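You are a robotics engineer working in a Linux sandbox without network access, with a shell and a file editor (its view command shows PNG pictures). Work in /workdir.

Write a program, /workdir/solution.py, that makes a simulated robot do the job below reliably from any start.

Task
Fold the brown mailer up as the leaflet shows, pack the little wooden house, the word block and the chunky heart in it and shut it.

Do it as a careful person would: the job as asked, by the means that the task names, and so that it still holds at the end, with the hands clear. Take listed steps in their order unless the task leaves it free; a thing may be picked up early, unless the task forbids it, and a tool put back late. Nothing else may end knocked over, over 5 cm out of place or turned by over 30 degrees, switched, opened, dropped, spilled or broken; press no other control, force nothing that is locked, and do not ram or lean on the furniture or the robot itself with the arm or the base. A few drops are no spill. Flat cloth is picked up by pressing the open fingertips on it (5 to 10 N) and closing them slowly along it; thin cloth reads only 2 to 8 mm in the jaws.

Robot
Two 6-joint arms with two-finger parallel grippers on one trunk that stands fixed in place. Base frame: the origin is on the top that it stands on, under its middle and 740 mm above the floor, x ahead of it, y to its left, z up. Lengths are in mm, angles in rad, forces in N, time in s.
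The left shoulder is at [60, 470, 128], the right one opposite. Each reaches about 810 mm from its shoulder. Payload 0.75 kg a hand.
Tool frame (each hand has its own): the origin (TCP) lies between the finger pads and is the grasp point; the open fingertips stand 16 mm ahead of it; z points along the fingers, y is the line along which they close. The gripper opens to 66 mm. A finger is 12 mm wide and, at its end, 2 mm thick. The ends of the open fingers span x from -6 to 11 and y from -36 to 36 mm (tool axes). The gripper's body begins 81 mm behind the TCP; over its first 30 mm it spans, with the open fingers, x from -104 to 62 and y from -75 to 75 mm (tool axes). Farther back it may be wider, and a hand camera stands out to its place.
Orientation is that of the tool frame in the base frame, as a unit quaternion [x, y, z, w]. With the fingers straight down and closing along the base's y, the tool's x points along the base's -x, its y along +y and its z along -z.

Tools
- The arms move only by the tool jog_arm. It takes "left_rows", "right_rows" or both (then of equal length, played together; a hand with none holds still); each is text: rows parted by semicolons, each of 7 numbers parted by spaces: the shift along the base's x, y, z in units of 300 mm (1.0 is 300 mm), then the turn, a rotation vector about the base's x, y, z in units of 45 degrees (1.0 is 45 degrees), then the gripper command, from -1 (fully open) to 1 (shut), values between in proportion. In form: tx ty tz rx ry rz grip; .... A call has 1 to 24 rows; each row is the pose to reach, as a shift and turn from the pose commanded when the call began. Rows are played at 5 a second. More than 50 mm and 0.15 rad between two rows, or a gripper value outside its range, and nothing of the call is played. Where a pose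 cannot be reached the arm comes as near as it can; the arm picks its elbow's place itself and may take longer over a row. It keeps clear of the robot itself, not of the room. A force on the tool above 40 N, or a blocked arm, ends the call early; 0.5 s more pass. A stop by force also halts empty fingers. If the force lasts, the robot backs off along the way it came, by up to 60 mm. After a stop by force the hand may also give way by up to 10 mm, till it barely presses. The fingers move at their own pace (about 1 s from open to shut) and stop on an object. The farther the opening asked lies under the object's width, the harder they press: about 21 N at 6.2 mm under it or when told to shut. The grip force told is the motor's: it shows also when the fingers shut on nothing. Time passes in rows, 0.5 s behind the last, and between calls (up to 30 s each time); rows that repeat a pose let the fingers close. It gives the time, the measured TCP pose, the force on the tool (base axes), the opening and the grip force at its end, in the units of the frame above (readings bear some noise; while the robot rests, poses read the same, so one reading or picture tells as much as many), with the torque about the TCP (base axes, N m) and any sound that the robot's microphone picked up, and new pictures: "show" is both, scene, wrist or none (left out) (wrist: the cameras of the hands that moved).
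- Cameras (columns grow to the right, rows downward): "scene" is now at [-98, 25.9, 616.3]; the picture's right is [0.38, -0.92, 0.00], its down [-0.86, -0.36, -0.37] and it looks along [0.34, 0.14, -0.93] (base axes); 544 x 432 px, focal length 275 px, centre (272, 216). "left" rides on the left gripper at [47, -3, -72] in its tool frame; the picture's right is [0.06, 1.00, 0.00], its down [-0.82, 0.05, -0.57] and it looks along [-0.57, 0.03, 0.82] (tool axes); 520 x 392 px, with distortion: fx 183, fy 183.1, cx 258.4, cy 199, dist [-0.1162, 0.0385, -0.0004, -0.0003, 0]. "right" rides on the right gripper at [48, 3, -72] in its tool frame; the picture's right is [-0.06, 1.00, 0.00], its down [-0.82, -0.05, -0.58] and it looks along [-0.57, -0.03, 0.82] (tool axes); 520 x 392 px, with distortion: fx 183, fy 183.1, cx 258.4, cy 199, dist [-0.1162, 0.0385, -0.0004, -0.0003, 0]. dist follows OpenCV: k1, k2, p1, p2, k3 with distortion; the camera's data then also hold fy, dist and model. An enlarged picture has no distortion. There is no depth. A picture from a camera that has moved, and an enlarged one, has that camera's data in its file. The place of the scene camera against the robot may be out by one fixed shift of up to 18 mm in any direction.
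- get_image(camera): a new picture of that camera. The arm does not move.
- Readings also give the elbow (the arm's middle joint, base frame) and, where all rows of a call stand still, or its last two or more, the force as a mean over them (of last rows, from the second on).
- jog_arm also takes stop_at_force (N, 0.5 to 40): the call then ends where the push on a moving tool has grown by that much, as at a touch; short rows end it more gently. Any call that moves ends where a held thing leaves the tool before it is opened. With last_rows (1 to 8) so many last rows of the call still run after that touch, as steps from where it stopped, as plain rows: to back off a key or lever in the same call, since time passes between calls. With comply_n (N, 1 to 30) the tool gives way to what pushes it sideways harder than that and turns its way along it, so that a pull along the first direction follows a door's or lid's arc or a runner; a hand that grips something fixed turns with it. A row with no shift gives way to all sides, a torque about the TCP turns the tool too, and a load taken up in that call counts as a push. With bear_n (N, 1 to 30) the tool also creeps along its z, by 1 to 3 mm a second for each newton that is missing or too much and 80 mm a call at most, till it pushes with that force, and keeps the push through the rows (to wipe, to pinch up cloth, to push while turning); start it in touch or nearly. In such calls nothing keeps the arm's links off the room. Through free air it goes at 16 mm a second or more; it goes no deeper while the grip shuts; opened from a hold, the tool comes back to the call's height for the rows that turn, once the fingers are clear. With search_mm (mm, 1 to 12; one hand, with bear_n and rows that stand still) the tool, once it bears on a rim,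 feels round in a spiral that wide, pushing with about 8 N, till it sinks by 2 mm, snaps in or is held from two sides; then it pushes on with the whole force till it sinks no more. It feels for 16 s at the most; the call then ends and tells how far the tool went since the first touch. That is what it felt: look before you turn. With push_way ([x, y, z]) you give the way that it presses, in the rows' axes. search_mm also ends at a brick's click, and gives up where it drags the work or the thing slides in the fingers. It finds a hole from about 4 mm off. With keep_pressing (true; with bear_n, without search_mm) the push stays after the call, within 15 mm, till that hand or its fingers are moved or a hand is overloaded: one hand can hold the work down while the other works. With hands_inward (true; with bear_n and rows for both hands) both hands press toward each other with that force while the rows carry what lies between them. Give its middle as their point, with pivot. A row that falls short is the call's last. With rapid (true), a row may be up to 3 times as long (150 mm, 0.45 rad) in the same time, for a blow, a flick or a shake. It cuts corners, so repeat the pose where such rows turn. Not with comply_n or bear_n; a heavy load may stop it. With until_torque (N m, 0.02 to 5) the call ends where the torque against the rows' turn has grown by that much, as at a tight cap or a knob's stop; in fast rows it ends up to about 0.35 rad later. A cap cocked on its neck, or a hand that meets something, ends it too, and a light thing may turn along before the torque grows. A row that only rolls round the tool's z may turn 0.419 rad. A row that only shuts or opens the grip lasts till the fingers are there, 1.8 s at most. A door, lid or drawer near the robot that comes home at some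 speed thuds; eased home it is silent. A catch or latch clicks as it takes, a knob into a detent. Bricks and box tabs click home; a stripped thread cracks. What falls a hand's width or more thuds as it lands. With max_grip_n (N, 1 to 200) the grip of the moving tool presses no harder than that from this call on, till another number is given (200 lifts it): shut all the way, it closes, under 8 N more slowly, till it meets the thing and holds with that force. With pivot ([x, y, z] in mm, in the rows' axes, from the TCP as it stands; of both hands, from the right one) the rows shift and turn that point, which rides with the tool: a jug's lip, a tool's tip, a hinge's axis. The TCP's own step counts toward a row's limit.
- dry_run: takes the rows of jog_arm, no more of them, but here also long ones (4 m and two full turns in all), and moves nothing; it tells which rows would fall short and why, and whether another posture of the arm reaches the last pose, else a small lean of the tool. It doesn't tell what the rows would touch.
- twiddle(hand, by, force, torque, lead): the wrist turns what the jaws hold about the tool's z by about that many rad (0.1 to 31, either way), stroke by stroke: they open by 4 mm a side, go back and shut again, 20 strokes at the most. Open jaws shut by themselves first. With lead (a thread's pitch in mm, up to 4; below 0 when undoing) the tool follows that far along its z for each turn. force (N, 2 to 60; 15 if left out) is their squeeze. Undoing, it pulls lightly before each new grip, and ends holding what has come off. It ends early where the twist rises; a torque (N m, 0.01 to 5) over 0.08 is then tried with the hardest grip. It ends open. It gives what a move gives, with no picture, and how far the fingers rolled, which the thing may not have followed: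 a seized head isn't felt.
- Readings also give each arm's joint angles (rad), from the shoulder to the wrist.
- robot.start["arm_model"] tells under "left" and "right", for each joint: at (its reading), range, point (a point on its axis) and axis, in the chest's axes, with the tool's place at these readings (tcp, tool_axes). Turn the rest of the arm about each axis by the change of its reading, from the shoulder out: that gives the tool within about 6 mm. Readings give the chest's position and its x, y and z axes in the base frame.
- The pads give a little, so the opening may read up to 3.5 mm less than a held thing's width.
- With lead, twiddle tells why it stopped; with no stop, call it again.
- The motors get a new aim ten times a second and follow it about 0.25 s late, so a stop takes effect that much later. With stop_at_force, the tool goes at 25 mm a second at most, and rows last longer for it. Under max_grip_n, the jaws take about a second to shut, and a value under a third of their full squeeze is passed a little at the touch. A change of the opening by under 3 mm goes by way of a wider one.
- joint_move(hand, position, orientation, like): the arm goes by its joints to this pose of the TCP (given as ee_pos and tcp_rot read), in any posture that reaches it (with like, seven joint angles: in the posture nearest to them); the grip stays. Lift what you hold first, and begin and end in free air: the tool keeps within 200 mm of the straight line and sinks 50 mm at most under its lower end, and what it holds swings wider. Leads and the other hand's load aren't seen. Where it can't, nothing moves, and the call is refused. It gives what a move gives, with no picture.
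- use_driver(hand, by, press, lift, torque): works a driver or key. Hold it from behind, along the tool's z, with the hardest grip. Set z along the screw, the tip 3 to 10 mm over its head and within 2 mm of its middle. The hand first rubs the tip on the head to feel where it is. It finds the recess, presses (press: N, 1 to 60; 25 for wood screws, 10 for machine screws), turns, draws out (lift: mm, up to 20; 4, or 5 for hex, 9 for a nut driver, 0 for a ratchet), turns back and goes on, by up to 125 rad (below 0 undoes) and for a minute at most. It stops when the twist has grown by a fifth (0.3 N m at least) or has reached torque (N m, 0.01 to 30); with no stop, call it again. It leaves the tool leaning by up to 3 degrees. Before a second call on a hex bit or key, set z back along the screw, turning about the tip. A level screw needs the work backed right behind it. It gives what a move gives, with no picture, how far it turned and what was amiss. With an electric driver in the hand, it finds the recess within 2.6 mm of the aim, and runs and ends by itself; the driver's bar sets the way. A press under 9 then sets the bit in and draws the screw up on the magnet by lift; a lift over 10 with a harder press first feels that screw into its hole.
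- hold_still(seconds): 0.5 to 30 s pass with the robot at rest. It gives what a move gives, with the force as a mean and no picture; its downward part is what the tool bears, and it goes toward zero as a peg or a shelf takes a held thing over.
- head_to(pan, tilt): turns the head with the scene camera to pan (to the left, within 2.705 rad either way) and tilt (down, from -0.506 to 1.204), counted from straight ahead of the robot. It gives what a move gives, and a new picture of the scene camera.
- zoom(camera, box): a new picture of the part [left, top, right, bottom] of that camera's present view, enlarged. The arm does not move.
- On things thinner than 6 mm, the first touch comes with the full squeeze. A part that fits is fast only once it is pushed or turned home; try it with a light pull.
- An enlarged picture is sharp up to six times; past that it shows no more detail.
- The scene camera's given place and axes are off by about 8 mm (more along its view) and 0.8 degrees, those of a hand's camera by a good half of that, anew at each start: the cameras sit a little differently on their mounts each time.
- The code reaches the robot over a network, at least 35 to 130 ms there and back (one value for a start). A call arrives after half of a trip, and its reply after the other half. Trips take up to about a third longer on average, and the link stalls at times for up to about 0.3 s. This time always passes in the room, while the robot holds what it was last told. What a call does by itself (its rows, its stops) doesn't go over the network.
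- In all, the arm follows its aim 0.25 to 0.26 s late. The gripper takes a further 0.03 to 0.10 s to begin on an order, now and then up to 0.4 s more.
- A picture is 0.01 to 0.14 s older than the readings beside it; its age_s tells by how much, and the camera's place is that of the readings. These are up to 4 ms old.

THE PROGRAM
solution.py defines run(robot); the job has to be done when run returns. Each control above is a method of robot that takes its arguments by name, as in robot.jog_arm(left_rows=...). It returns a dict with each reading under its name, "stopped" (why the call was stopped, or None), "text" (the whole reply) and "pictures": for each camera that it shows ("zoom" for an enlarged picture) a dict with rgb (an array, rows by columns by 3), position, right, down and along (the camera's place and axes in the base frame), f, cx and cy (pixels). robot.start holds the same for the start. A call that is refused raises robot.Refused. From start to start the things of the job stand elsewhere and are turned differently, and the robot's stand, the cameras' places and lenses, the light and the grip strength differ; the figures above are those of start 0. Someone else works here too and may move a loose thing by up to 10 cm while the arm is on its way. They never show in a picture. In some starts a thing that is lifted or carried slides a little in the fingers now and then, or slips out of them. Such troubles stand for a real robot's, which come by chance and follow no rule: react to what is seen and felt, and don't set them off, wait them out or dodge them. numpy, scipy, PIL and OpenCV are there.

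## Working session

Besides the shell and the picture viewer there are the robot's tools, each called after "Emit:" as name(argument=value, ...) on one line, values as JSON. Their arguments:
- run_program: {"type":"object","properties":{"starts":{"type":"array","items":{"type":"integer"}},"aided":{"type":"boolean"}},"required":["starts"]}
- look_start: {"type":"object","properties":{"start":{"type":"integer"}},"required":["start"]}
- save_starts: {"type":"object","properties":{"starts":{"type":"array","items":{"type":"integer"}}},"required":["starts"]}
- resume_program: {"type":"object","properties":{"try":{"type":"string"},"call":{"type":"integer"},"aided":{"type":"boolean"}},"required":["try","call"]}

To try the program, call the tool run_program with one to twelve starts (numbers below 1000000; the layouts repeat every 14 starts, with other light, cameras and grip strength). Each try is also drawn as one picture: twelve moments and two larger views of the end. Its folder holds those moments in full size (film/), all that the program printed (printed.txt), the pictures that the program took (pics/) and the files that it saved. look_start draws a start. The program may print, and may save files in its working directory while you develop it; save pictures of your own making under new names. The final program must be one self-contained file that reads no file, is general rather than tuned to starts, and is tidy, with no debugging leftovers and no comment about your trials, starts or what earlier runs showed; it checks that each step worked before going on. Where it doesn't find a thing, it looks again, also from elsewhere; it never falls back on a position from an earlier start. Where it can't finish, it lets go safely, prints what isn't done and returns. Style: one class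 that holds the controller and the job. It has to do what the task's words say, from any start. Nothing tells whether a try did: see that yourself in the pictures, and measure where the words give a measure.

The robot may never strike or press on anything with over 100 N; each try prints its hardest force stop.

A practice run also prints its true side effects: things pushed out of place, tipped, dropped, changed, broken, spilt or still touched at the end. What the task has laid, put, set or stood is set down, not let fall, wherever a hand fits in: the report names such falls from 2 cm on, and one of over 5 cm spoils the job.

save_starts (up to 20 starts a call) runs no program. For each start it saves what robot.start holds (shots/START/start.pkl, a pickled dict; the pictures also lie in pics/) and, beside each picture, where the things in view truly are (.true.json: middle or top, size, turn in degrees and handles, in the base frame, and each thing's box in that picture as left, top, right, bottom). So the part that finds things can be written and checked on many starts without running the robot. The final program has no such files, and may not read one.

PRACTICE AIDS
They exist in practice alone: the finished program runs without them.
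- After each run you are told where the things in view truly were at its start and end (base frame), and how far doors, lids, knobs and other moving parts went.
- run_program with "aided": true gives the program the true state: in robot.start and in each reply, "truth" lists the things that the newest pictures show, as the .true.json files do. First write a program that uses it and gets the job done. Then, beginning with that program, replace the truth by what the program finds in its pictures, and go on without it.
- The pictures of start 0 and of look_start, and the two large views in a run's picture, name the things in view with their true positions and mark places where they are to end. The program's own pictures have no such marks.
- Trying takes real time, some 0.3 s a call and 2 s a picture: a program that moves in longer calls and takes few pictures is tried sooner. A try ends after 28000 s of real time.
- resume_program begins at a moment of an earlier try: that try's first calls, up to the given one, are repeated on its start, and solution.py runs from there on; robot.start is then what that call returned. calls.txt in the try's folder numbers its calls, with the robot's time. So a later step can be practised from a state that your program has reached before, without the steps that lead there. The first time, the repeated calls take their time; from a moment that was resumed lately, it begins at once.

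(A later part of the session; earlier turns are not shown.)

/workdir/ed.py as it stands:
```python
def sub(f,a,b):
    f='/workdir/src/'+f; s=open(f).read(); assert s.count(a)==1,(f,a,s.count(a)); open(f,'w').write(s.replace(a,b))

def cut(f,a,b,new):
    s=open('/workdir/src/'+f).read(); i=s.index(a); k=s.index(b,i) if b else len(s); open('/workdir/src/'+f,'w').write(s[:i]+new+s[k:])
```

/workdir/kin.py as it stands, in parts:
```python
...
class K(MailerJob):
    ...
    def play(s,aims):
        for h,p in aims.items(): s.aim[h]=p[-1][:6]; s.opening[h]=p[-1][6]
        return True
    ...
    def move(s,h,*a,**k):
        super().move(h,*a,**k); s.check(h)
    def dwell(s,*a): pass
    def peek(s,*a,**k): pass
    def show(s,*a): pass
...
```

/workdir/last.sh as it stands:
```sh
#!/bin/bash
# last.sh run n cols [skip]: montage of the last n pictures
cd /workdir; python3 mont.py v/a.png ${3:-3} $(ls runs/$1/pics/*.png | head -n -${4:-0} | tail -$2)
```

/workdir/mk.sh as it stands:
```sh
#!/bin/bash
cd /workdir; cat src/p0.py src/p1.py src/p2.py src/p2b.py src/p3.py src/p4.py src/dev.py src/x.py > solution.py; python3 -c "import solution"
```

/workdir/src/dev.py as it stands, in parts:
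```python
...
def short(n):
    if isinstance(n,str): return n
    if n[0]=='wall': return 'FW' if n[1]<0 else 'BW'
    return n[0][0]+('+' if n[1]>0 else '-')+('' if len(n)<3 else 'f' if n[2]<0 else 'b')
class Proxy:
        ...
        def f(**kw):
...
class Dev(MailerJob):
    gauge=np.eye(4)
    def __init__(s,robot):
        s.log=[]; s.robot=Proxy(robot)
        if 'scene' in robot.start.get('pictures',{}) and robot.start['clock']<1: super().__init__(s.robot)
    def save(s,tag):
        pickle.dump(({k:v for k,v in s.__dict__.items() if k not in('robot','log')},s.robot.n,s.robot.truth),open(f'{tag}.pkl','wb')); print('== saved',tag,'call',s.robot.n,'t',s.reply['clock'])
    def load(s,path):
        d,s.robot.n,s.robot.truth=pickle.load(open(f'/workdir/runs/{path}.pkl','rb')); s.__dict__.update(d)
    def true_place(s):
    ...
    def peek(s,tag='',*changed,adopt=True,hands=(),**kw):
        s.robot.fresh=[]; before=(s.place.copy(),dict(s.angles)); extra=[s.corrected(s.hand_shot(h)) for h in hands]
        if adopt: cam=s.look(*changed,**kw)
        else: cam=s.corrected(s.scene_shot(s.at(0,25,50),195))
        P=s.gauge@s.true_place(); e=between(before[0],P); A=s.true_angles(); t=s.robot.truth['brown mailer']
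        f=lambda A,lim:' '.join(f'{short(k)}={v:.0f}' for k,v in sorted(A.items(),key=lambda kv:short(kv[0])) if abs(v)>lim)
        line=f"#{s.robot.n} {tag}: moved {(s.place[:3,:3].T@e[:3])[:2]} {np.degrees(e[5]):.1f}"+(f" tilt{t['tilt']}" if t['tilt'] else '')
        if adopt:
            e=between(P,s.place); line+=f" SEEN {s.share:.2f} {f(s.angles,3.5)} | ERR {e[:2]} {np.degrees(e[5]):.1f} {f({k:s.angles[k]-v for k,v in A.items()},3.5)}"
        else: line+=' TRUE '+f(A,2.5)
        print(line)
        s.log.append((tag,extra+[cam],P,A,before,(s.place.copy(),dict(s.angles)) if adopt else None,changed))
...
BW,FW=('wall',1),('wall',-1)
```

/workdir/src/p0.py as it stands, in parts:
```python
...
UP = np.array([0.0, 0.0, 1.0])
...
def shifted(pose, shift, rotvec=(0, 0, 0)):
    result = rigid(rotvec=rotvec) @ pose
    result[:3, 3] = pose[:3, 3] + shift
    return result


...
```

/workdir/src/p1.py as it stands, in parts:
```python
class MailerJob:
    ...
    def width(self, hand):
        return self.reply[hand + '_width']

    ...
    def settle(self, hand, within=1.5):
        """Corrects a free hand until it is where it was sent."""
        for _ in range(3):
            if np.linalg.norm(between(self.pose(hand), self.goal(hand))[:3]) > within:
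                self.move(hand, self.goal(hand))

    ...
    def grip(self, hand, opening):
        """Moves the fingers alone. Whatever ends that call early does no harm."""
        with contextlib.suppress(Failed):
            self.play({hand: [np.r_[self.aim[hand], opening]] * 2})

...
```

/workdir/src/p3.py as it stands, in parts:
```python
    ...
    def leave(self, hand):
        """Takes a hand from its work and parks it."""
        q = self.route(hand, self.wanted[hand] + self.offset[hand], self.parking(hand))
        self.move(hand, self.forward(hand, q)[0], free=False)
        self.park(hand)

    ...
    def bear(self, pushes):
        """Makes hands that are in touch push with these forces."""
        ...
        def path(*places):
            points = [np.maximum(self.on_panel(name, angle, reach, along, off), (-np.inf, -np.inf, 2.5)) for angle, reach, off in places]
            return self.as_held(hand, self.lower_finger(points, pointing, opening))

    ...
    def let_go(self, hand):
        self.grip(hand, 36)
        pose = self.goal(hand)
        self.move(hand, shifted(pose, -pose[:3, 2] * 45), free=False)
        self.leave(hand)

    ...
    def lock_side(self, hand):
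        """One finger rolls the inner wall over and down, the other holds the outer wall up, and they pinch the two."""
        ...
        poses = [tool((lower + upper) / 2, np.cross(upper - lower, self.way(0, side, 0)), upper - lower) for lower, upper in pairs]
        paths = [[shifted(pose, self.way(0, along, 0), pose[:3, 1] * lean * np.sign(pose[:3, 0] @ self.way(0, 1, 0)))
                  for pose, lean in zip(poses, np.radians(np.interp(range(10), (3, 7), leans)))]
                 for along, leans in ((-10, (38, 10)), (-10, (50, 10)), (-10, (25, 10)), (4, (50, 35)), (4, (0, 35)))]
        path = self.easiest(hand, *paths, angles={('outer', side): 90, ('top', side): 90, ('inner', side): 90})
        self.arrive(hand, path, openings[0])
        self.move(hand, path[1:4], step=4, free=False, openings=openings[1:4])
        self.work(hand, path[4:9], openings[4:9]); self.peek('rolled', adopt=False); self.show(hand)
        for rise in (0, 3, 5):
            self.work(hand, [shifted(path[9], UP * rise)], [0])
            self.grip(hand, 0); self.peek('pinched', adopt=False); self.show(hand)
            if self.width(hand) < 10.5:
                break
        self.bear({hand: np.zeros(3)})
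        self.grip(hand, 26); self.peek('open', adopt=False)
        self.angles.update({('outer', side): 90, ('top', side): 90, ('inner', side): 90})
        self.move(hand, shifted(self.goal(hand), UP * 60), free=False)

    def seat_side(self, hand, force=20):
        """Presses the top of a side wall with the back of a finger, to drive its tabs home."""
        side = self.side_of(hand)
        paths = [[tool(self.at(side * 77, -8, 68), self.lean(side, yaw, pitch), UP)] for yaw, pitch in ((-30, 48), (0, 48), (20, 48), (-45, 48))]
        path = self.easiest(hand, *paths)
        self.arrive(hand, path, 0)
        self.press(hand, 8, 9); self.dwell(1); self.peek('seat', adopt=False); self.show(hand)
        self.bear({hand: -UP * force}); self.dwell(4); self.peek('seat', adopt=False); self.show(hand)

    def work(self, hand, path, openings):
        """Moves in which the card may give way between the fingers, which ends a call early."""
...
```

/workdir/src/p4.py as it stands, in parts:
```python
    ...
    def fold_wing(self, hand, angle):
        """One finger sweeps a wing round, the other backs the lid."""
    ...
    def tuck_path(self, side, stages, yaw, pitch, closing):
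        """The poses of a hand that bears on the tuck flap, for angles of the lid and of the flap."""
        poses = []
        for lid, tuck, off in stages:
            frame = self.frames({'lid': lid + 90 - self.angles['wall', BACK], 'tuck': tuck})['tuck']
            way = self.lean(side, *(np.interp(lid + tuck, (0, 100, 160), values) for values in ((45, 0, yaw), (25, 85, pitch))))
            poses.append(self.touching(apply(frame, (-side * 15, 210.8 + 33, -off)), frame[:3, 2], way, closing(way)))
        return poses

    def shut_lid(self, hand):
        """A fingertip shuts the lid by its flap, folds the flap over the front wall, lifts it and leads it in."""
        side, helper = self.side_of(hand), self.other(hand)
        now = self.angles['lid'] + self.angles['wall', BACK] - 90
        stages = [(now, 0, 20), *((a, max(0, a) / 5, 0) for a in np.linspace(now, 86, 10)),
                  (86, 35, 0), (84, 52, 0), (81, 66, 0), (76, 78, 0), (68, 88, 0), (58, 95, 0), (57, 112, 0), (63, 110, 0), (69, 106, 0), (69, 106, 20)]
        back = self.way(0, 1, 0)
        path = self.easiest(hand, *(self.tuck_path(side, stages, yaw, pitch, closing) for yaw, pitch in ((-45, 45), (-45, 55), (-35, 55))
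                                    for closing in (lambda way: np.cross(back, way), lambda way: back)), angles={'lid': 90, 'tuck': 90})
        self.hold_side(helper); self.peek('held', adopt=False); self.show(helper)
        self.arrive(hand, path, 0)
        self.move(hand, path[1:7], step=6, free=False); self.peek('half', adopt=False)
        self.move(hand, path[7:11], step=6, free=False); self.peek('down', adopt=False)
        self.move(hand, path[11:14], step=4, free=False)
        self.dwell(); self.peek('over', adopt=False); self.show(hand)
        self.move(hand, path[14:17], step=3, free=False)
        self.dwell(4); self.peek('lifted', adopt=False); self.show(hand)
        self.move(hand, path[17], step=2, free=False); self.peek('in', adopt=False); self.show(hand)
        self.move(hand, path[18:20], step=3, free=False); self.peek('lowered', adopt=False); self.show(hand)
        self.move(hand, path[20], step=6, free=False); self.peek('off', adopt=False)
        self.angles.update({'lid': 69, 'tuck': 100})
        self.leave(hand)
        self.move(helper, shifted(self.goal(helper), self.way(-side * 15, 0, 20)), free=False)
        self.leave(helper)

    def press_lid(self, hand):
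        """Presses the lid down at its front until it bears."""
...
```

```bash
cd /workdir; head -18 runs/045_start2/printed.txt | cut -c1-200; python3 trk.py 045_start2; ls runs/045_start2/pics | head -8
```

```text
    easiest right *0.4/28 9.0/28
#481 held: moved [ 0.8 -1.5] 0.7 TRUE BW=85 FW=89 e+f=89 e-b=86 e-f=88 i+=84 o+=89 o-=51 t+=95
    easiest left 1.2/30 1.0/-10:lid@7 9.0/26 1.0/-10:lid@7 *0.6/30 1.0/-10:lid@7 6.4/9:o-@9 1.4/9:o-@9 2.4/9:w-@3 0.9/-1:tuck@5
#491 rolled: moved [-0.1  0.7] 0.2 TRUE BW=86 FW=89 e+f=89 e-b=90 e-f=90 i+=84 i-=57 o+=89 o-=90 t+=95 t-=98
    l tip [-78.2  -9.6  18. ] err [0.2 0.4 0.4] F [ 2.8 -0.4  4. ] w 29.7 q [ 78  21 100  -9  59 -87]
#494 pinched: moved [0.1 1.2] -0.1 TRUE FW=89 e+f=89 e-b=90 e-f=90 i+=84 i-=111 o+=89 o-=90 t+=95 t-=69 w-=-5
    l tip [-87.   -9.4  17.6] err [0.8 0.6 2. ] F [ 8.5  0.7 -0.1] w 8.4 q [ 78  19 103  -9  57 -87]
#497 open: moved [0.1 1.2] -0.1 TRUE FW=89 e+f=89 e-b=90 e-f=90 i+=84 i-=109 o+=89 o-=90 t+=95 t-=70 w-=-5
#503 left: moved [-0.1  1.3] -0.2 SEEN 0.90 BW=87 FW=88 e+b=88 e+f=86 e-b=88 e-f=90 i+=89 i-=93 o+=89 o-=89 t+=89 t-=91 w-=-5 | ERR [ 0.5 -0.4] -0.0 i+=5 i-=-15 t+=-6 t-=21
    easiest left *0.4/49 0.4/49
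#510 seat: moved [-0.5 -0.5] -0.0 TRUE FW=89 e+f=89 e-b=89 e-f=89 i+=84 i-=106 o+=89 o-=90 t+=95 t-=71 w-=-5
    l tip [-77.8  -7.2  60.2] err [-0.6  0.  -0.2] F [ 6.3 -0.5 10.5] w 0.0 q [ 83   3 130 -62  24  -3]
#513 seat: moved [-1.  -0.5] 0.1 TRUE FW=89 e+f=89 e-b=89 e-f=89 i+=84 i-=106 o+=89 o-=89 t+=95 t-=71 w-=-5
    l tip [-78.6  -7.6  60. ] err [-0.8 -0.5 -0.3] F [14.6  1.  14.8] w 0.0 q [ 83   3 130 -61  23  -4]
#524 rest: moved [ 4.  -1.6] 0.4 SEEN 0.80 BW=86 FW=88 e+b=88 e+f=86 e-b=88 e-f=91 i+=89 i-=93 o+=89 o-=93 t+=89 t-=91 w-=-4 | ERR [ 0.4 -0.1] 0.1 i+=5 i-=31 o-=41 t+=-6 t-=35
== saved side2 call 524 t 1460.3
    easiest right *0.2/37 0.2/35
    easiest left *0.4/17 9.0/28
[(0, 'held'), (1, 'rolled'), (2, 'pinched'), (3, 'open'), (4, 'left'), (5, 'seat'), (6, 'seat'), (7, 'rest'), (8, 'held'), (9, 'third'), (10, 'half'), (11, 'wing'), (12, 'wing'), (13, 'held'), (14, 'third'), (15, 'half'), (16, 'wing'), (17, 'wing')]
542_zoom.json
542_zoom.png
551_zoom.json
551_zoom.png
562_zoom.json
562_zoom.png
565_zoom.json
565_zoom.png
```

```bash
cd /workdir
cat > e_.py <<'E'
from ed import sub,cut
cut('p3.py',"        for rise in (0, 3, 5):","        self.angles.update({('outer', side): 90, ('top', side): 90",'''        for rise in (0, 3, 5):
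            self.work(hand, [shifted(path[9], UP * rise)], [17])
            self.squeeze(hand, 5); self.peek('pinched', adopt=False); self.show(hand)
            if self.width(hand) < 10.5:
                break
        self.bear({hand: np.zeros(3)})
        self.squeeze(hand, 9.5); self.peek('eased', adopt=False); self.show(hand)
        self.squeeze(hand, 14); self.peek('eased', adopt=False); self.show(hand)
        self.grip(hand, 26); self.peek('open', adopt=False)
''')
sub('p3.py',"    def seat_side",'''    def squeeze(self, hand, opening):
        """Moves the fingers slowly."""
        with contextlib.suppress(Failed):
            self.play({hand: [np.r_[self.aim[hand], width] for width in np.linspace(self.opening[hand], opening, 20)]})

    def seat_side''')
E
python3 e_.py; cat > src/x.py <<'E'

def experiment(j):
    j.load('044_start2/curled'); self=j
    j.lock_side('left'); j.leave('left'); j.peek('left',('outer',-1))
    j.seat_side('left'); j.leave('left')
    j.let_go('right'); j.peek('rest',BW,FW,('outer',-1));  j.save('side2')
    if j.angles['outer',-1]<80: return
    j.fold_wing('right',158); j.peek('wing',('wing',1),'lid'); j.save('wing1')
    j.fold_wing('left',158); j.peek('wing',('wing',-1),'lid'); j.save('wing2')
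E
./mk.sh
```

```text
(no output)
```

Emit:
resume_program(try="044_start2", call=472, aided=true)

```text
start 2: the program ran to its end; ended at 1645 s after 151 calls; force stops 0; side effects: none; picture: runs/046_start2/film.png
truly, at the start (base frame, mm): brown mailer middle [222.0, -42.0, 2.0], turned 91.0 degrees; little wooden house middle [217.0, 343.0, 13.0], turned -102.0 degrees; brown mailer inside top [218.0, -42.0, 3.0], turned 91.0 degrees; word block middle [209.0, 264.0, 13.0], turned 169.0 degrees; chunky heart middle [225.0, 424.0, 13.0], turned -178.0 degrees; brown mailer front wall middle [303.0, -41.0, 2.0], turned to 0.0 degrees (shut 90.0, open 0.0); brown mailer right front ear middle [300.0, 70.0, 2.0], turned to -0.0 degrees (shut 90.0, open 0.0); brown mailer right outer wall middle [221.0, 78.0, 2.0], turned to -0.0 degrees (shut 90.0, open 0.0); brown mailer right wall top middle [220.0, 110.0, 2.0], turned to 0.0 degrees (shut 90.0, open 0.0); brown mailer right inner wall middle [220.0, 141.0, 2.0], turned to 0.0 degrees (shut 90.0, open 0.0); brown mailer left front ear middle [303.0, -151.0, 2.0], turned to -0.0 degrees (shut 90.0, open 0.0); brown mailer back wall middle [141.0, -43.0, 2.0], turned to -0.0 degrees (shut 90.0, open 0.0); brown mailer right back ear middle [141.0, 68.0, 2.0], turned to 0.0 degrees (shut 90.0, open 0.0); brown mailer left outer wall middle [224.0, -161.0, 2.0], turned to -0.0 degrees (shut 90.0, open 0.0); brown mailer left wall top middle [224.0, -193.0, 2.0], turned to 0.0 degrees (shut 90.0, open 0.0); brown mailer left back ear middle [144.0, -153.0, 2.0], turned to 0.0 degrees (shut 90.0, open 0.0)
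truly, at the end (base frame, mm): brown mailer middle [204.0, -11.0, 2.0], turned -79.0 degrees; little wooden house middle [217.0, 343.0, 13.0], turned -102.0 degrees; brown mailer inside top [208.0, -11.0, 3.0], turned -79.0 degrees; word block middle [209.0, 263.0, 13.0], turned 169.0 degrees; chunky heart middle [225.0, 423.0, 13.0], turned -178.0 degrees; order tray middle [217.0, 343.0, 8.0], turned 174.0 degrees; brown mailer right lid wing middle [248.0, -83.0, 110.0], turned to 92.7 degrees (shut 90.0, open 0.0); brown mailer right wall top middle [220.0, -98.0, 58.0], turned to 94.1 degrees (shut 90.0, open 0.0); brown mailer left lid wing middle [219.0, 71.0, 110.0], turned to 93.5 degrees (shut 90.0, open 0.0); brown mailer right outer wall middle [220.0, -101.0, 30.0], turned to 89.5 degrees (shut 90.0, open 0.0); brown mailer right front ear middle [191.0, -103.0, 28.0], turned to 89.5 degrees (shut 90.0, open 0.0); brown mailer right inner wall middle [219.0, -94.0, 30.0], turned to 85.1 degrees (shut 90.0, open 0.0); brown mailer left wall top middle [188.0, 75.0, 58.0], turned to 94.7 degrees (shut 90.0, open 0.0); brown mailer left back ear middle [216.0, 80.0, 28.0], turned to 89.5 degrees (shut 90.0, open 0.0); brown mailer left outer wall middle [187.0, 78.0, 30.0], turned to 89.5 degrees (shut 90.0, open 0.0); brown mailer left inner wall middle [188.0, 71.0, 30.0], turned to 84.5 degrees (shut 90.0, open 0.0)
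truly, parts that move: brown mailer front wall turns from 90 (shut) to 0 (open) degrees: 0 at the start, 0 to 91.3 on the way, 90.9 at the end; brown mailer right front ear turns from 90 (shut) to 0 (open) degrees: -0 at the start, -0 to 89.5 on the way, 89.5 at the end; brown mailer right outer wall turns from 90 (shut) to 0 (open) degrees: -0 at the start, -0 to 89.5 on the way, 89.5 at the end; brown mailer right wall top turns from 90 (shut) to 0 (open) degrees: 0 at the start, 0 to 94.7 on the way, 94.1 at the end; brown mailer right inner wall turns from 90 (shut) to 0 (open) degrees: 0 at the start, 0 to 85.1 on the way, 85.1 at the end; brown mailer left front ear turns from 90 (shut) to 0 (open) degrees: -0 at the start, -0 to 90 on the way, 89.5 at the end; brown mailer back wall turns from 90 (shut) to 0 (open) degrees: -0 at the start, -0 to 91.3 on the way, 91.2 at the end; brown mailer right back ear turns from 90 (shut) to 0 (open) degrees: 0 at the start, 0 to 0 on the way, 0 at the end
 t-=82 w-=-5
#513 left: moved [-1.1  2.1] 0.2 SEEN 0.91 BW=86 FW=89 e+b=87 e+f=86 e-b=90 e-f=90 i+=89 i-=94 o+=89 o-=89 t+=89 t-=90 w-=-5 | ERR [ 0.7 -0.3] -0.0 i+=4 i-=-4 t+=-5 t-=8
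    easiest left *0.4/49 0.4/49
#520 seat: moved [-0.3 -0.6] 0.1 TRUE FW=90 e+f=89 e-b=89 e-f=89 i+=85 i-=91 o+=90 o-=90 t+=94 t-=88 w-=-5
    l tip [-76.8  -8.   58.3] err [-0.7 -0.2 -1.1] F [ 3.3 -1.7 11.3] w 0.0 q [ 83   3 130 -62  24  -2]
#523 seat: moved [-0.9 -0.5] 0.6 TRUE FW=90 e+f=89 e-b=89 e-f=89 i+=85 i-=84 o+=90 o-=89 t+=94 t-=95 w-=-5
    l tip [-78.   -8.2  57.6] err [-1.2 -0.2 -0.7] F [ 5.3  0.2 17.4] w 0.0 q [ 83   3 130 -61  24  -4]
#534 rest: moved [-1.8 -1.6] 0.7 SEEN 0.91 BW=87 FW=88 e+b=88 e+f=86 e-b=90 e-f=92 i+=89 i-=90 o+=89 o-=89 t+=89 t-=89 w-=-5 | ERR [ 0.5 -0.2] 0.1 i+=4 i-=6 t+=-5 t-=-6
== saved side2 call 534 t 1478.9
    easiest right *0.2/37 0.2/34
    easiest left *0.4/17 9.0/28
#543 held: moved [-0.4  0.6] -0.1 TRUE BW=86 FW=90 e+f=89 e-b=89 e-f=89 i+=85 i-=84 o+=90 o-=90 t+=94 t-=95
#551 third: moved [-1.   0.3] -0.4 tilt2 TRUE BW=89 FW=90 e-b=89 e-f=90 i+=85 i-=84 o+=90 o-=90 t+=94 t-=95 w+=42
#555 half: moved [-1.5  0.3] 0.0 tilt1 TRUE FW=90 e-b=89 e-f=90 i+=85 i-=84 o+=90 o-=90 t+=94 t-=95 w+=98
#561 wing: moved [-2.4  0.8] 0.3 TRUE FW=90 e-b=89 e-f=90 i+=85 i-=84 lid=-3 o-=90 t+=94 t-=95 w+=158
    r tip [ 45.7  51.9 111.9] err [-0.4 -0.3 -0.4] F [ 2.3 -2.4  1.1] w 18.0 q [ 43  15 127 -75 -60  40]
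#576 wing: moved [-2.5  0.6] 0.2 SEEN 0.92 BW=90 FW=89 e+b=88 e+f=86 e-b=90 e-f=92 i+=89 i-=90 o+=89 o-=89 t+=89 t-=88 w+=92 w-=-5 | ERR [ 0.6 -0.2] -0.1 i+=4 i-=6 t+=-5 t-=-6
== saved wing1 call 576 t 1558.0
    easiest left 0.3/33 *0.2/37
    easiest right 0.4/-2:w+@1 9.0/-2:w+@1 0.3/-2:w+@1 9.0/-2:w+@1 *0.3/18 9.0/18
#586 held: moved [ 1.1 -0.2] -0.2 TRUE BW=89 FW=90 e+f=90 e-f=90 i+=85 i-=84 o+=90 o-=90 t+=94 t-=95 w+=93
#596 third: moved [0.5 0.1] 0.2 tilt1 TRUE BW=90 FW=91 e+f=90 e-b=90 i+=85 i-=84 o+=90 o-=90 t+=94 t-=95 w-=39
#600 half: moved [0.9 0.2] 0.1 tilt1 TRUE FW=91 e+f=90 e-b=90 i+=85 i-=84 lid=4 o+=90 o-=90 t+=94 t-=95 w-=99
#606 wing: moved [1.6 1.1] -0.5 TRUE FW=91 e+f=90 e-b=90 i+=85 i-=84 lid=-3 o+=90 t+=94 t-=95 w-=158
    l tip [-44.6  47.9 113.2] err [1.5 1.2 1. ] F [-2.6 -1.   1.7] w 18.0 q [ 56   7 139 -29 -45  18]
#623 wing: moved [1.  0.9] -0.1 SEEN 0.93 BW=92 FW=90 e+b=88 e+f=86 e-b=90 e-f=92 i+=89 i-=91 o+=89 o-=89 t+=89 t-=88 w+=93 w-=94 | ERR [ 0.5 -0.3] -0.0 i+=4 i-=6 t+=-5 t-=-7
== saved wing2 call 623 t 1644.9
```

```bash
cd /workdir; head -22 runs/046_start2/printed.txt | cut -c1-170
```

```text
    easiest right *0.4/28 9.0/28
#484 held: moved [0.4 1.2] -0.1 TRUE BW=85 FW=89 e+f=89 e-b=86 e-f=88 i+=84 o+=90 o-=51 t+=95
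    easiest left 1.2/30 1.0/-10:lid@7 9.0/26 1.0/-10:lid@7 *0.6/30 1.0/-10:lid@7 6.4/9:o-@9 1.4/9:o-@9 2.4/9:w-@3 0.9/-1:tuck@5
#494 rolled: moved [-0.9  1.8] 0.2 TRUE BW=86 FW=90 e+f=89 e-b=90 e-f=90 i+=85 i-=55 o+=90 o-=90 t+=95 t-=98
    l tip [-77.8  -9.4  17.9] err [0.6 0.6 0.2] F [2.3 0.2 4.8] w 29.3 q [ 78  21 100  -8  59 -88]
   >> 496 stopped in row 1 (left hand): the held thing left the tool; the commanded pose is now the measured one
   STOP 496 stopped in row 1 (left hand): the held thing left the tool; the commanded pose is now the measured one
#497 pinched: moved [-1.4  1.7] 0.2 TRUE FW=90 e+f=89 e-b=89 e-f=90 i+=85 i-=99 o+=90 o-=90 t+=94 t-=80 w-=-5
    l tip [-87.9  -9.5  18. ] err [0. 0. 0.] F [-0.6 -0.3  0. ] w 17.0 q [ 78  19 103  -9  58 -87]
#500 pinched: moved [-0.4  2.3] -0.1 TRUE FW=90 e+f=89 e-b=90 e-f=90 i+=85 i-=99 o+=90 o-=90 t+=94 t-=81 w-=-5
    l tip [-87.   -8.1  22.7] err [0.8 1.9 4.1] F [-4.6  0.6  0. ] w 8.5 q [ 78  19 102  -8  59 -87]
#503 eased: moved [-0.7  2.6] -0.1 TRUE FW=90 e+f=89 e-b=90 e-f=90 i+=85 i-=98 o+=90 o-=90 t+=94 t-=81 w-=-5
    l tip [-87.1  -7.9  23.3] err [-0.1  0.2  0.6] F [-0.8  0.3 -0.2] w 9.7 q [ 78  19 102  -8  59 -88]
#505 eased: moved [-0.7  2.3] -0.1 TRUE FW=90 e+f=89 e-b=89 e-f=90 i+=85 i-=98 o+=90 o-=90 t+=94 t-=82 w-=-5
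    l tip [-85.7  -7.8  24.7] err [1.3 0.3 2.1] F [-2.  -0.3 -2.8] w 14.0 q [ 78  19 102  -9  59 -87]
#507 open: moved [-0.7  2.3] -0.1 TRUE FW=90 e+f=89 e-b=89 e-f=90 i+=85 i-=98 o+=90 o-=90 t+=94 t-=82 w-=-5
#513 left: moved [-1.1  2.1] 0.2 SEEN 0.91 BW=86 FW=89 e+b=87 e+f=86 e-b=90 e-f=90 i+=89 i-=94 o+=89 o-=89 t+=89 t-=90 w-=-5 | ERR [ 0.7 -0.3] -0.0 i+=4 i-=-4 t+=-5 t-=8
    easiest left *0.4/49 0.4/49
#520 seat: moved [-0.3 -0.6] 0.1 TRUE FW=90 e+f=89 e-b=89 e-f=89 i+=85 i-=91 o+=90 o-=90 t+=94 t-=88 w-=-5
    l tip [-76.8  -8.   58.3] err [-0.7 -0.2 -1.1] F [ 3.3 -1.7 11.3] w 0.0 q [ 83   3 130 -62  24  -2]
#523 seat: moved [-0.9 -0.5] 0.6 TRUE FW=90 e+f=89 e-b=89 e-f=89 i+=85 i-=84 o+=90 o-=89 t+=94 t-=95 w-=-5
    l tip [-78.   -8.2  57.6] err [-1.2 -0.2 -0.7] F [ 5.3  0.2 17.4] w 0.0 q [ 83   3 130 -61  24  -4]
```

```bash
cd /workdir; grep -n -i "heard\|click" runs/046_start2/replies.txt runs/046_start2/printed.txt | cut -c1-200; ./last.sh 046_start2 2 2
cat > src/x.py <<'E'

def experiment(j):
    j.load('046_start2/wing2'); self=j
    j.shut_lid('right'); j.peek('tucked','lid','tuck'); j.save('tucked')
    j.press_lid('right'); j.dwell(20); j.peek('shut','lid')
E
./mk.sh
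```

```text
(no output)
```

View /workdir/v/a.png

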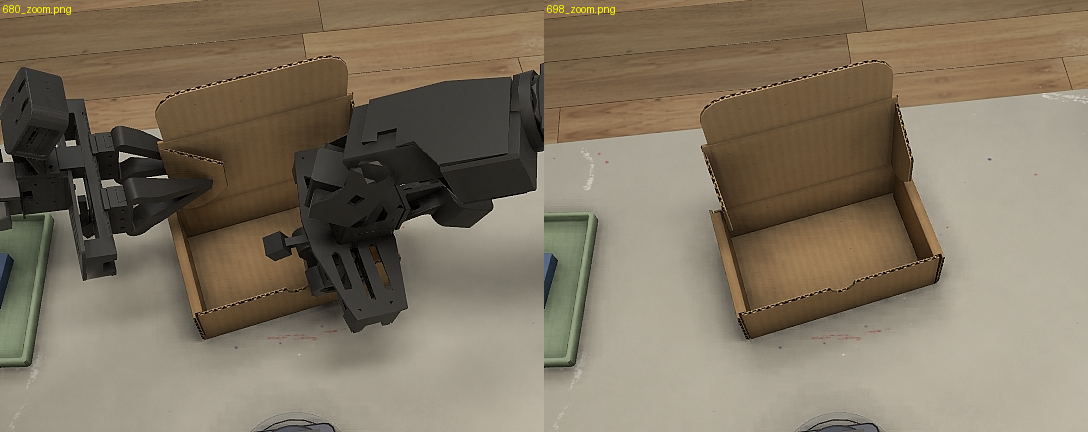

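Emit:
resume_program(try="046_start2", call=623, aided=true)

```text
start 2: the program ran to its end; ended at 1831 s after 57 calls; force stops 0; side effects: none; picture: runs/047_start2/film.png
truly, at the start (base frame, mm): brown mailer middle [222.0, -42.0, 2.0], turned 91.0 degrees; little wooden house middle [217.0, 343.0, 13.0], turned -102.0 degrees; brown mailer inside top [218.0, -42.0, 3.0], turned 91.0 degrees; word block middle [209.0, 264.0, 13.0], turned 169.0 degrees; chunky heart middle [225.0, 424.0, 13.0], turned -178.0 degrees; brown mailer front wall middle [303.0, -41.0, 2.0], turned to 0.0 degrees (shut 90.0, open 0.0); brown mailer right front ear middle [300.0, 70.0, 2.0], turned to -0.0 degrees (shut 90.0, open 0.0); brown mailer right outer wall middle [221.0, 78.0, 2.0], turned to -0.0 degrees (shut 90.0, open 0.0); brown mailer right wall top middle [220.0, 110.0, 2.0], turned to 0.0 degrees (shut 90.0, open 0.0); brown mailer right inner wall middle [220.0, 141.0, 2.0], turned to 0.0 degrees (shut 90.0, open 0.0); brown mailer left front ear middle [303.0, -151.0, 2.0], turned to -0.0 degrees (shut 90.0, open 0.0); brown mailer back wall middle [141.0, -43.0, 2.0], turned to -0.0 degrees (shut 90.0, open 0.0); brown mailer right back ear middle [141.0, 68.0, 2.0], turned to 0.0 degrees (shut 90.0, open 0.0); brown mailer left outer wall middle [224.0, -161.0, 2.0], turned to -0.0 degrees (shut 90.0, open 0.0); brown mailer left wall top middle [224.0, -193.0, 2.0], turned to 0.0 degrees (shut 90.0, open 0.0); brown mailer left back ear middle [144.0, -153.0, 2.0], turned to 0.0 degrees (shut 90.0, open 0.0)
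truly, at the end (base frame, mm): brown mailer middle [202.0, -9.0, 2.0], turned -80.0 degrees; little wooden house middle [217.0, 343.0, 13.0], turned -102.0 degrees; word block middle [209.0, 263.0, 13.0], turned 169.0 degrees; chunky heart middle [225.0, 423.0, 13.0], turned -178.0 degrees; order tray middle [217.0, 343.0, 8.0], turned 174.0 degrees; brown mailer right wall top middle [217.0, -95.0, 58.0], turned to 94.0 degrees (shut 90.0, open 0.0); brown mailer right lid wing middle [213.0, -87.0, 71.0], turned to 92.6 degrees (shut 90.0, open 0.0); brown mailer right outer wall middle [218.0, -99.0, 30.0], turned to 89.5 degrees (shut 90.0, open 0.0); brown mailer right front ear middle [189.0, -100.0, 28.0], turned to 89.5 degrees (shut 90.0, open 0.0); brown mailer right inner wall middle [217.0, -92.0, 30.0], turned to 85.3 degrees (shut 90.0, open 0.0); brown mailer left wall top middle [187.0, 77.0, 58.0], turned to 94.8 degrees (shut 90.0, open 0.0); brown mailer left lid wing middle [185.0, 68.0, 71.0], turned to 93.3 degrees (shut 90.0, open 0.0); brown mailer left back ear middle [215.0, 82.0, 28.0], turned to 89.5 degrees (shut 90.0, open 0.0); brown mailer left outer wall middle [186.0, 81.0, 30.0], turned to 89.5 degrees (shut 90.0, open 0.0); brown mailer left inner wall middle [187.0, 74.0, 30.0], turned to 84.4 degrees (shut 90.0, open 0.0); brown mailer left front ear middle [158.0, 72.0, 28.0], turned to 89.5 degrees (shut 90.0, open 0.0)
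truly, parts that move: brown mailer front wall turns from 90 (shut) to 0 (open) degrees: 0 at the start, 0 to 91.3 on the way, 91 at the end; brown mailer right front ear turns from 90 (shut) to 0 (open) degrees: -0 at the start, -0 to 89.5 on the way, 89.5 at the end; brown mailer right outer wall turns from 90 (shut) to 0 (open) degrees: -0 at the start, -0 to 89.5 on the way, 89.5 at the end; brown mailer right wall top turns from 90 (shut) to 0 (open) degrees: 0 at the start, 0 to 94.7 on the way, 94 at the end; brown mailer right inner wall turns from 90 (shut) to 0 (open) degrees: 0 at the start, 0 to 85.3 on the way, 85.3 at the end; brown mailer left front ear turns from 90 (shut) to 0 (open) degrees: -0 at the start, -0 to 90 on the way, 89.5 at the end; brown mailer back wall turns from 90 (shut) to 0 (open) degrees: -0 at the start, -0 to 91.4 on the way, 91.3 at the end; brown mailer right back ear turns from 90 (shut) to 0 (open) degrees: 0 at the start, 0 to 0 on the way, 0 at the end
    easiest right *0.5/44 2.8/44
    easiest left 1.1/45 1.0/45 0.6/48 0.7/48 0.3/36 *0.3/36
#628 held: moved [-0.4 -0.4] 0.1 tilt2 TRUE BW=91 FW=91 e-b=90 e-f=90 i-=84 o-=90 t-=95 w+=93 w-=94
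    l tip [-87.1   1.8  59.7] err [-1.   2.3 -0.8] F [ 3.5  2.7 20.3] w 0.0 q [ 57   2 132  78  29 -18]
#636 half: moved [-1.6 -1.4] -0.4 tilt2 TRUE BW=91 FW=91 e-b=90 e-f=90 i-=84 lid=49 o-=90 t-=95 tuck=3 w+=93 w-=93
#639 down: moved [-1.7 -1.8] -1.0 tilt1 TRUE BW=91 FW=91 e+f=90 e-b=90 e-f=90 i-=84 lid=87 o-=90 t-=95 tuck=3 w-=93
#643 over: moved [-1.8 -1.1] -0.5 TRUE BW=91 FW=91 e+f=90 e-b=90 e-f=90 i-=84 lid=88 o-=90 t-=95 tuck=14 w-=93
    r tip [-18.2 -75.5  57. ] err [-3.2 -3.6  7.4] F [-4.9 -0.9  2.9] w 0.0 q [ 88  10 119 -39  19 114]
#647 lifted: moved [-1.8 -1. ] -0.5 TRUE FW=91 e-b=90 e-f=90 i-=84 lid=77 o-=90 t+=94 t-=95 tuck=4 w+=93 w-=93
    r tip [-14.9 -53.2  85.2] err [ 0.1  1.9 -0. ] F [-1.3 -0.2 -1.7] w 0.0 q [ 88   7 117 -44  24 118]
#649 in: moved [-1.8 -1. ] -0.5 TRUE FW=91 e-b=90 e-f=90 i-=84 lid=78 o-=90 t+=94 t-=95 tuck=4 w+=93 w-=93
    r tip [-14.2 -45.1  82.8] err [0.8 1.2 0.4] F [-0.5  0.8  3.6] w 0.0 q [ 89   8 119 -62  25 137]
#651 lowered: moved [-2.1 -0.9] -0.5 TRUE FW=91 e+f=90 e-b=90 e-f=90 i-=84 lid=88 o-=90 t-=95 tuck=4 w+=93 w-=93
    r tip [-14.6 -50.2  64.7] err [0.4 2.6 2.2] F [-0.1 -0.3  4. ] w 0.0 q [ 90  10 121 -70  24 147]
#653 off: moved [-2.1 -1.1] -0.6 TRUE BW=91 FW=91 e+f=90 e-b=90 e-f=90 i-=84 lid=88 o-=90 t-=95 tuck=5 w-=93
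#664 tucked: moved [-2.6 -1.4] -0.6 SEEN 0.81 BW=93 FW=90 e+b=88 e+f=86 e-b=90 e-f=92 i+=90 i-=91 lid=52 o+=88 o-=90 t+=89 t-=86 tuck=112 w+=88 w-=91 | ERR [0.5 0.4] 0.2 i+=5 i-=7 t+=-5 t-=-8 w+=-4
== saved tucked call 664 t 1753.2
    easiest right *0.2/69 0.4/69
#671 pressed: moved [ 0.4 -1.9] 0.1 TRUE BW=91 FW=91 e+f=90 i+=85 lid=88 o+=90 t+=94 t-=95 tuck=3 w+=93 w-=93
    r tip [ 19.3 -37.3  60.6] err [-0.7  1.1  1.5] F [1.1 0.1 8.9] w 0.0 q [ 77  13 104  -2  46  91]
#680 shut: moved [-0.1 -0.8] 0.1 SEEN 0.76 BW=92 FW=89 e+b=88 e+f=81 e-b=94 e-f=83 i+=54 i-=93 lid=91 o+=90 o-=89 t+=54 t-=91 tuck=65 w+=88 w-=91 | ERR [ 0.8 -0.5] -0.1 e+f=-8 e-b=5 i+=-32 i-=9 t+=-40 t-=-4 w+=-4
```

```bash
cd /workdir
cat > e_.py <<'E'
from ed import sub,cut
sub('p4.py',"210.8 + 33","210.8 + 35")
cut('p4.py',"        stages = [(now, 0, 20)","        back = self.way",'''        stages = [(now, 0, 20), *((a, 0, 0) for a in np.linspace(now, 88, 10)),
                  (87, 20, 0), (86, 35, 0), (84, 52, 0), (81, 66, 0), (76, 78, 0), (68, 88, 0), (58, 95, 0), (57, 112, 0), (63, 110, 0), (69, 106, 0), (69, 106, 20)]
''')
cut('p4.py',"        self.move(hand, path[1:7], step=6","        self.angles.update({'lid': 69",'''        self.move(hand, path[1:11], step=6, free=False); self.peek('down', adopt=False)
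        for pose, stage in zip(path[11:], stages[11:]):
            self.move(hand, pose, step=3)
            self.settle(hand, 2); self.peek(str(stage), adopt=False); self.show(hand)
''')
sub('dev.py',"line+=' TRUE '+f(A,2.5)","line+=' TRUE '+f({k:v for k,v in A.items() if not s.only or short(k) in s.only},2.5)")
sub('dev.py',"    gauge=np.eye(4)","    gauge=np.eye(4); only=()")
E
python3 e_.py; cat > src/x.py <<'E'

def experiment(j):
    j.load('046_start2/wing2'); self=j; j.only=('lid','tuck','FW','w+','w-')
    j.shut_lid('right'); j.peek('tucked',adopt=False); j.save('tucked')
    j.press_lid('right'); j.dwell(20); j.peek('shut',adopt=False)
E
./mk.sh
```

```text
(no output)
```

Emit:
resume_program(try="046_start2", call=623, aided=true)

```text
start 2: the program ran to its end; ended at 1819 s after 80 calls; force stops 0; side effects: none; picture: runs/048_start2/film.png
truly, at the start (base frame, mm): brown mailer middle [222.0, -42.0, 2.0], turned 91.0 degrees; little wooden house middle [217.0, 343.0, 13.0], turned -102.0 degrees; brown mailer inside top [218.0, -42.0, 3.0], turned 91.0 degrees; word block middle [209.0, 264.0, 13.0], turned 169.0 degrees; chunky heart middle [225.0, 424.0, 13.0], turned -178.0 degrees; brown mailer front wall middle [303.0, -41.0, 2.0], turned to 0.0 degrees (shut 90.0, open 0.0); brown mailer right front ear middle [300.0, 70.0, 2.0], turned to -0.0 degrees (shut 90.0, open 0.0); brown mailer right outer wall middle [221.0, 78.0, 2.0], turned to -0.0 degrees (shut 90.0, open 0.0); brown mailer right wall top middle [220.0, 110.0, 2.0], turned to 0.0 degrees (shut 90.0, open 0.0); brown mailer right inner wall middle [220.0, 141.0, 2.0], turned to 0.0 degrees (shut 90.0, open 0.0); brown mailer left front ear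 middle [303.0, -151.0, 2.0], turned to -0.0 degrees (shut 90.0, open 0.0); brown mailer back wall middle [141.0, -43.0, 2.0], turned to -0.0 degrees (shut 90.0, open 0.0); brown mailer right back ear middle [141.0, 68.0, 2.0], turned to 0.0 degrees (shut 90.0, open 0.0); brown mailer left outer wall middle [224.0, -161.0, 2.0], turned to -0.0 degrees (shut 90.0, open 0.0); brown mailer left wall top middle [224.0, -193.0, 2.0], turned to 0.0 degrees (shut 90.0, open 0.0); brown mailer left back ear middle [144.0, -153.0, 2.0], turned to 0.0 degrees (shut 90.0, open 0.0)
truly, at the end (base frame, mm): brown mailer middle [211.0, -6.0, 2.0], turned -76.0 degrees; little wooden house middle [217.0, 343.0, 13.0], turned -102.0 degrees; brown mailer inside top [215.0, -5.0, 3.0], turned -76.0 degrees; word block middle [209.0, 263.0, 13.0], turned 169.0 degrees; chunky heart middle [225.0, 423.0, 13.0], turned -178.0 degrees; order tray middle [217.0, 343.0, 8.0], turned 174.0 degrees; brown mailer right wall top middle [232.0, -91.0, 58.0], turned to 94.0 degrees (shut 90.0, open 0.0); brown mailer right lid wing middle [227.0, -83.0, 71.0], turned to 92.6 degrees (shut 90.0, open 0.0); brown mailer right outer wall middle [233.0, -94.0, 30.0], turned to 89.5 degrees (shut 90.0, open 0.0); brown mailer right front ear middle [204.0, -98.0, 28.0], turned to 89.5 degrees (shut 90.0, open 0.0); brown mailer right inner wall middle [231.0, -88.0, 30.0], turned to 85.3 degrees (shut 90.0, open 0.0); brown mailer left wall top middle [190.0, 79.0, 58.0], turned to 94.9 degrees (shut 90.0, open 0.0); brown mailer left lid wing middle [189.0, 69.0, 71.0], turned to 93.4 degrees (shut 90.0, open 0.0); brown mailer left outer wall middle [189.0, 82.0, 30.0], turned to 89.5 degrees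 (shut 90.0, open 0.0); brown mailer left inner wall middle [191.0, 75.0, 30.0], turned to 84.4 degrees (shut 90.0, open 0.0); brown mailer tuck flap middle [157.0, -20.0, 125.0], turned to 14.5 degrees (shut 90.0, open 0.0)
truly, parts that move: brown mailer front wall turns from 90 (shut) to 0 (open) degrees: 0 at the start, 0 to 91.4 on the way, 91.3 at the end; brown mailer right front ear turns from 90 (shut) to 0 (open) degrees: -0 at the start, -0 to 89.5 on the way, 89.5 at the end; brown mailer right outer wall turns from 90 (shut) to 0 (open) degrees: -0 at the start, -0 to 89.5 on the way, 89.5 at the end; brown mailer right wall top turns from 90 (shut) to 0 (open) degrees: 0 at the start, 0 to 94.1 on the way, 94 at the end; brown mailer right inner wall turns from 90 (shut) to 0 (open) degrees: 0 at the start, 0 to 85.3 on the way, 85.3 at the end; brown mailer left front ear turns from 90 (shut) to 0 (open) degrees: -0 at the start, -0 to 89.5 on the way, 89.5 at the end; brown mailer back wall turns from 90 (shut) to 0 (open) degrees: -0 at the start, -0 to 91.4 on the way, 91.2 at the end; brown mailer right back ear turns from 90 (shut) to 0 (open) degrees: 0 at the start, 0 to 0 on the way, 0 at the end
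6.8   2.5  59.8] err [-0.9  1.7 -0.8] F [ 1.7  1.6 22. ] w 0.0 q [ 57   2 132  78  28 -17]
#637 down: moved [-1.7 -1.8] -1.0 tilt1 TRUE FW=91 lid=86 tuck=3 w+=93 w-=93
#640 (87, 20, 0): moved [-1.7 -1.8] -1.0 TRUE FW=91 lid=88 tuck=7 w+=93 w-=93
    r tip [-14.6 -84.3  57.5] err [0.4 0.8 0.7] F [ 8.2 -0.8  3.9] w 0.0 q [82 19 96  2 54 68]
#645 (86, 35, 0): moved [-1.7 -1.8] -1.0 TRUE FW=91 lid=87 tuck=18 w+=93 w-=93
    r tip [-16.7 -83.4  52.4] err [-1.7 -0.6  1.1] F [-3.1 -2.6  8. ] w 0.0 q [ 83  14 105   1  39  71]
#650 (84, 52, 0): moved [-1.8 -0.9] -0.5 TRUE FW=91 lid=87 tuck=32 w+=93 w-=93
    r tip [-15.7 -80.   46.9] err [-0.7 -1.8 -0.6] F [ 1.1 -8.1  6.4] w 0.0 q [ 86  11 114 -13  25  86]
#655 (81, 66, 0): moved [-3.6  5.7] 3.0 TRUE FW=91 lid=87 tuck=37 w+=93 w-=93
    r tip [-14.  -72.3  45.7] err [ 1.1  0.7 -2.2] F [-3.  -3.7  0.7] w 0.0 q [ 88  11 119 -40  20 114]
#660 (76, 78, 0): moved [-4.1  5.8] 3.1 TRUE FW=91 lid=87 tuck=23 w+=93 w-=93
    r tip [-13.2 -67.2  53.8] err [ 1.8  0.7 -0.2] F [-2.7  1.   0.7] w 0.0 q [ 90  10 121 -58  21 134]
#664 (68, 88, 0): moved [-4.1  5.8] 3.1 TRUE FW=91 lid=83 tuck=22 w+=93 w-=93
    r tip [-15.5 -62.2  66.3] err [-0.5  0.4 -0.4] F [-4.9 -1.5 -1.8] w 0.0 q [ 90   9 120 -59  23 135]
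#666 (58, 95, 0): moved [-4.1  6.1] 3.3 TRUE FW=91 lid=75 tuck=21 w+=93 w-=93
    r tip [-14.5 -55.6  84. ] err [0.5 0.5 0.6] F [-0.6 -0.9 -3.1] w 0.0 q [ 88   7 118 -45  23 119]
#669 (57, 112, 0): moved [-4.   6.7] 3.4 TRUE FW=91 lid=78 tuck=21 w+=93 w-=93
    r tip [-14.5 -46.   80.3] err [ 0.5  0.7 -0.2] F [ 0.4 -0.5  3.1] w 0.0 q [ 89   8 119 -63  25 138]
#671 (63, 110, 0): moved [-4.   6.7] 3.4 TRUE FW=91 lid=83 tuck=21 w+=93 w-=93
    r tip [-14.2 -48.1  71.1] err [0.8 1.6 0.6] F [ 0.  -1.1  2.9] w 0.0 q [ 90   9 120 -68  24 143]
#673 (69, 106, 0): moved [-4.   6.7] 3.4 TRUE FW=91 lid=87 tuck=21 w+=93 w-=93
    r tip [-14.9 -51.6  61.4] err [0.1 1.3 0.9] F [0.  0.7 3.1] w 0.0 q [ 90  11 121 -71  24 147]
#676 (69, 106, 20): moved [-4.   6.7] 3.4 TRUE FW=91 lid=84 tuck=21 w+=93 w-=93
    r tip [-14.2 -72.7  60.9] err [ 0.8  0.2 -1.4] F [-5.3  0.7 -1.6] w 0.0 q [ 94  10 121 -69  26 148]
#687 tucked: moved [-4.5  6.5] 3.3 TRUE w+=93 w-=93
== saved tucked call 687 t 1758.4
    easiest right *0.2/69 0.4/69
#696 pressed: moved [-4.8  7.9] 3.4 TRUE FW=91 lid=88 tuck=14 w+=93 w-=93
    r tip [ 20.3 -36.3  61.3] err [0.3 1.5 2.2] F [ 0.6  0.6 10.8] w 0.0 q [ 76  12 105   0  45  89]
#703 shut: moved [-4.3  7.8] 3.5 TRUE w+=93 w-=93
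```

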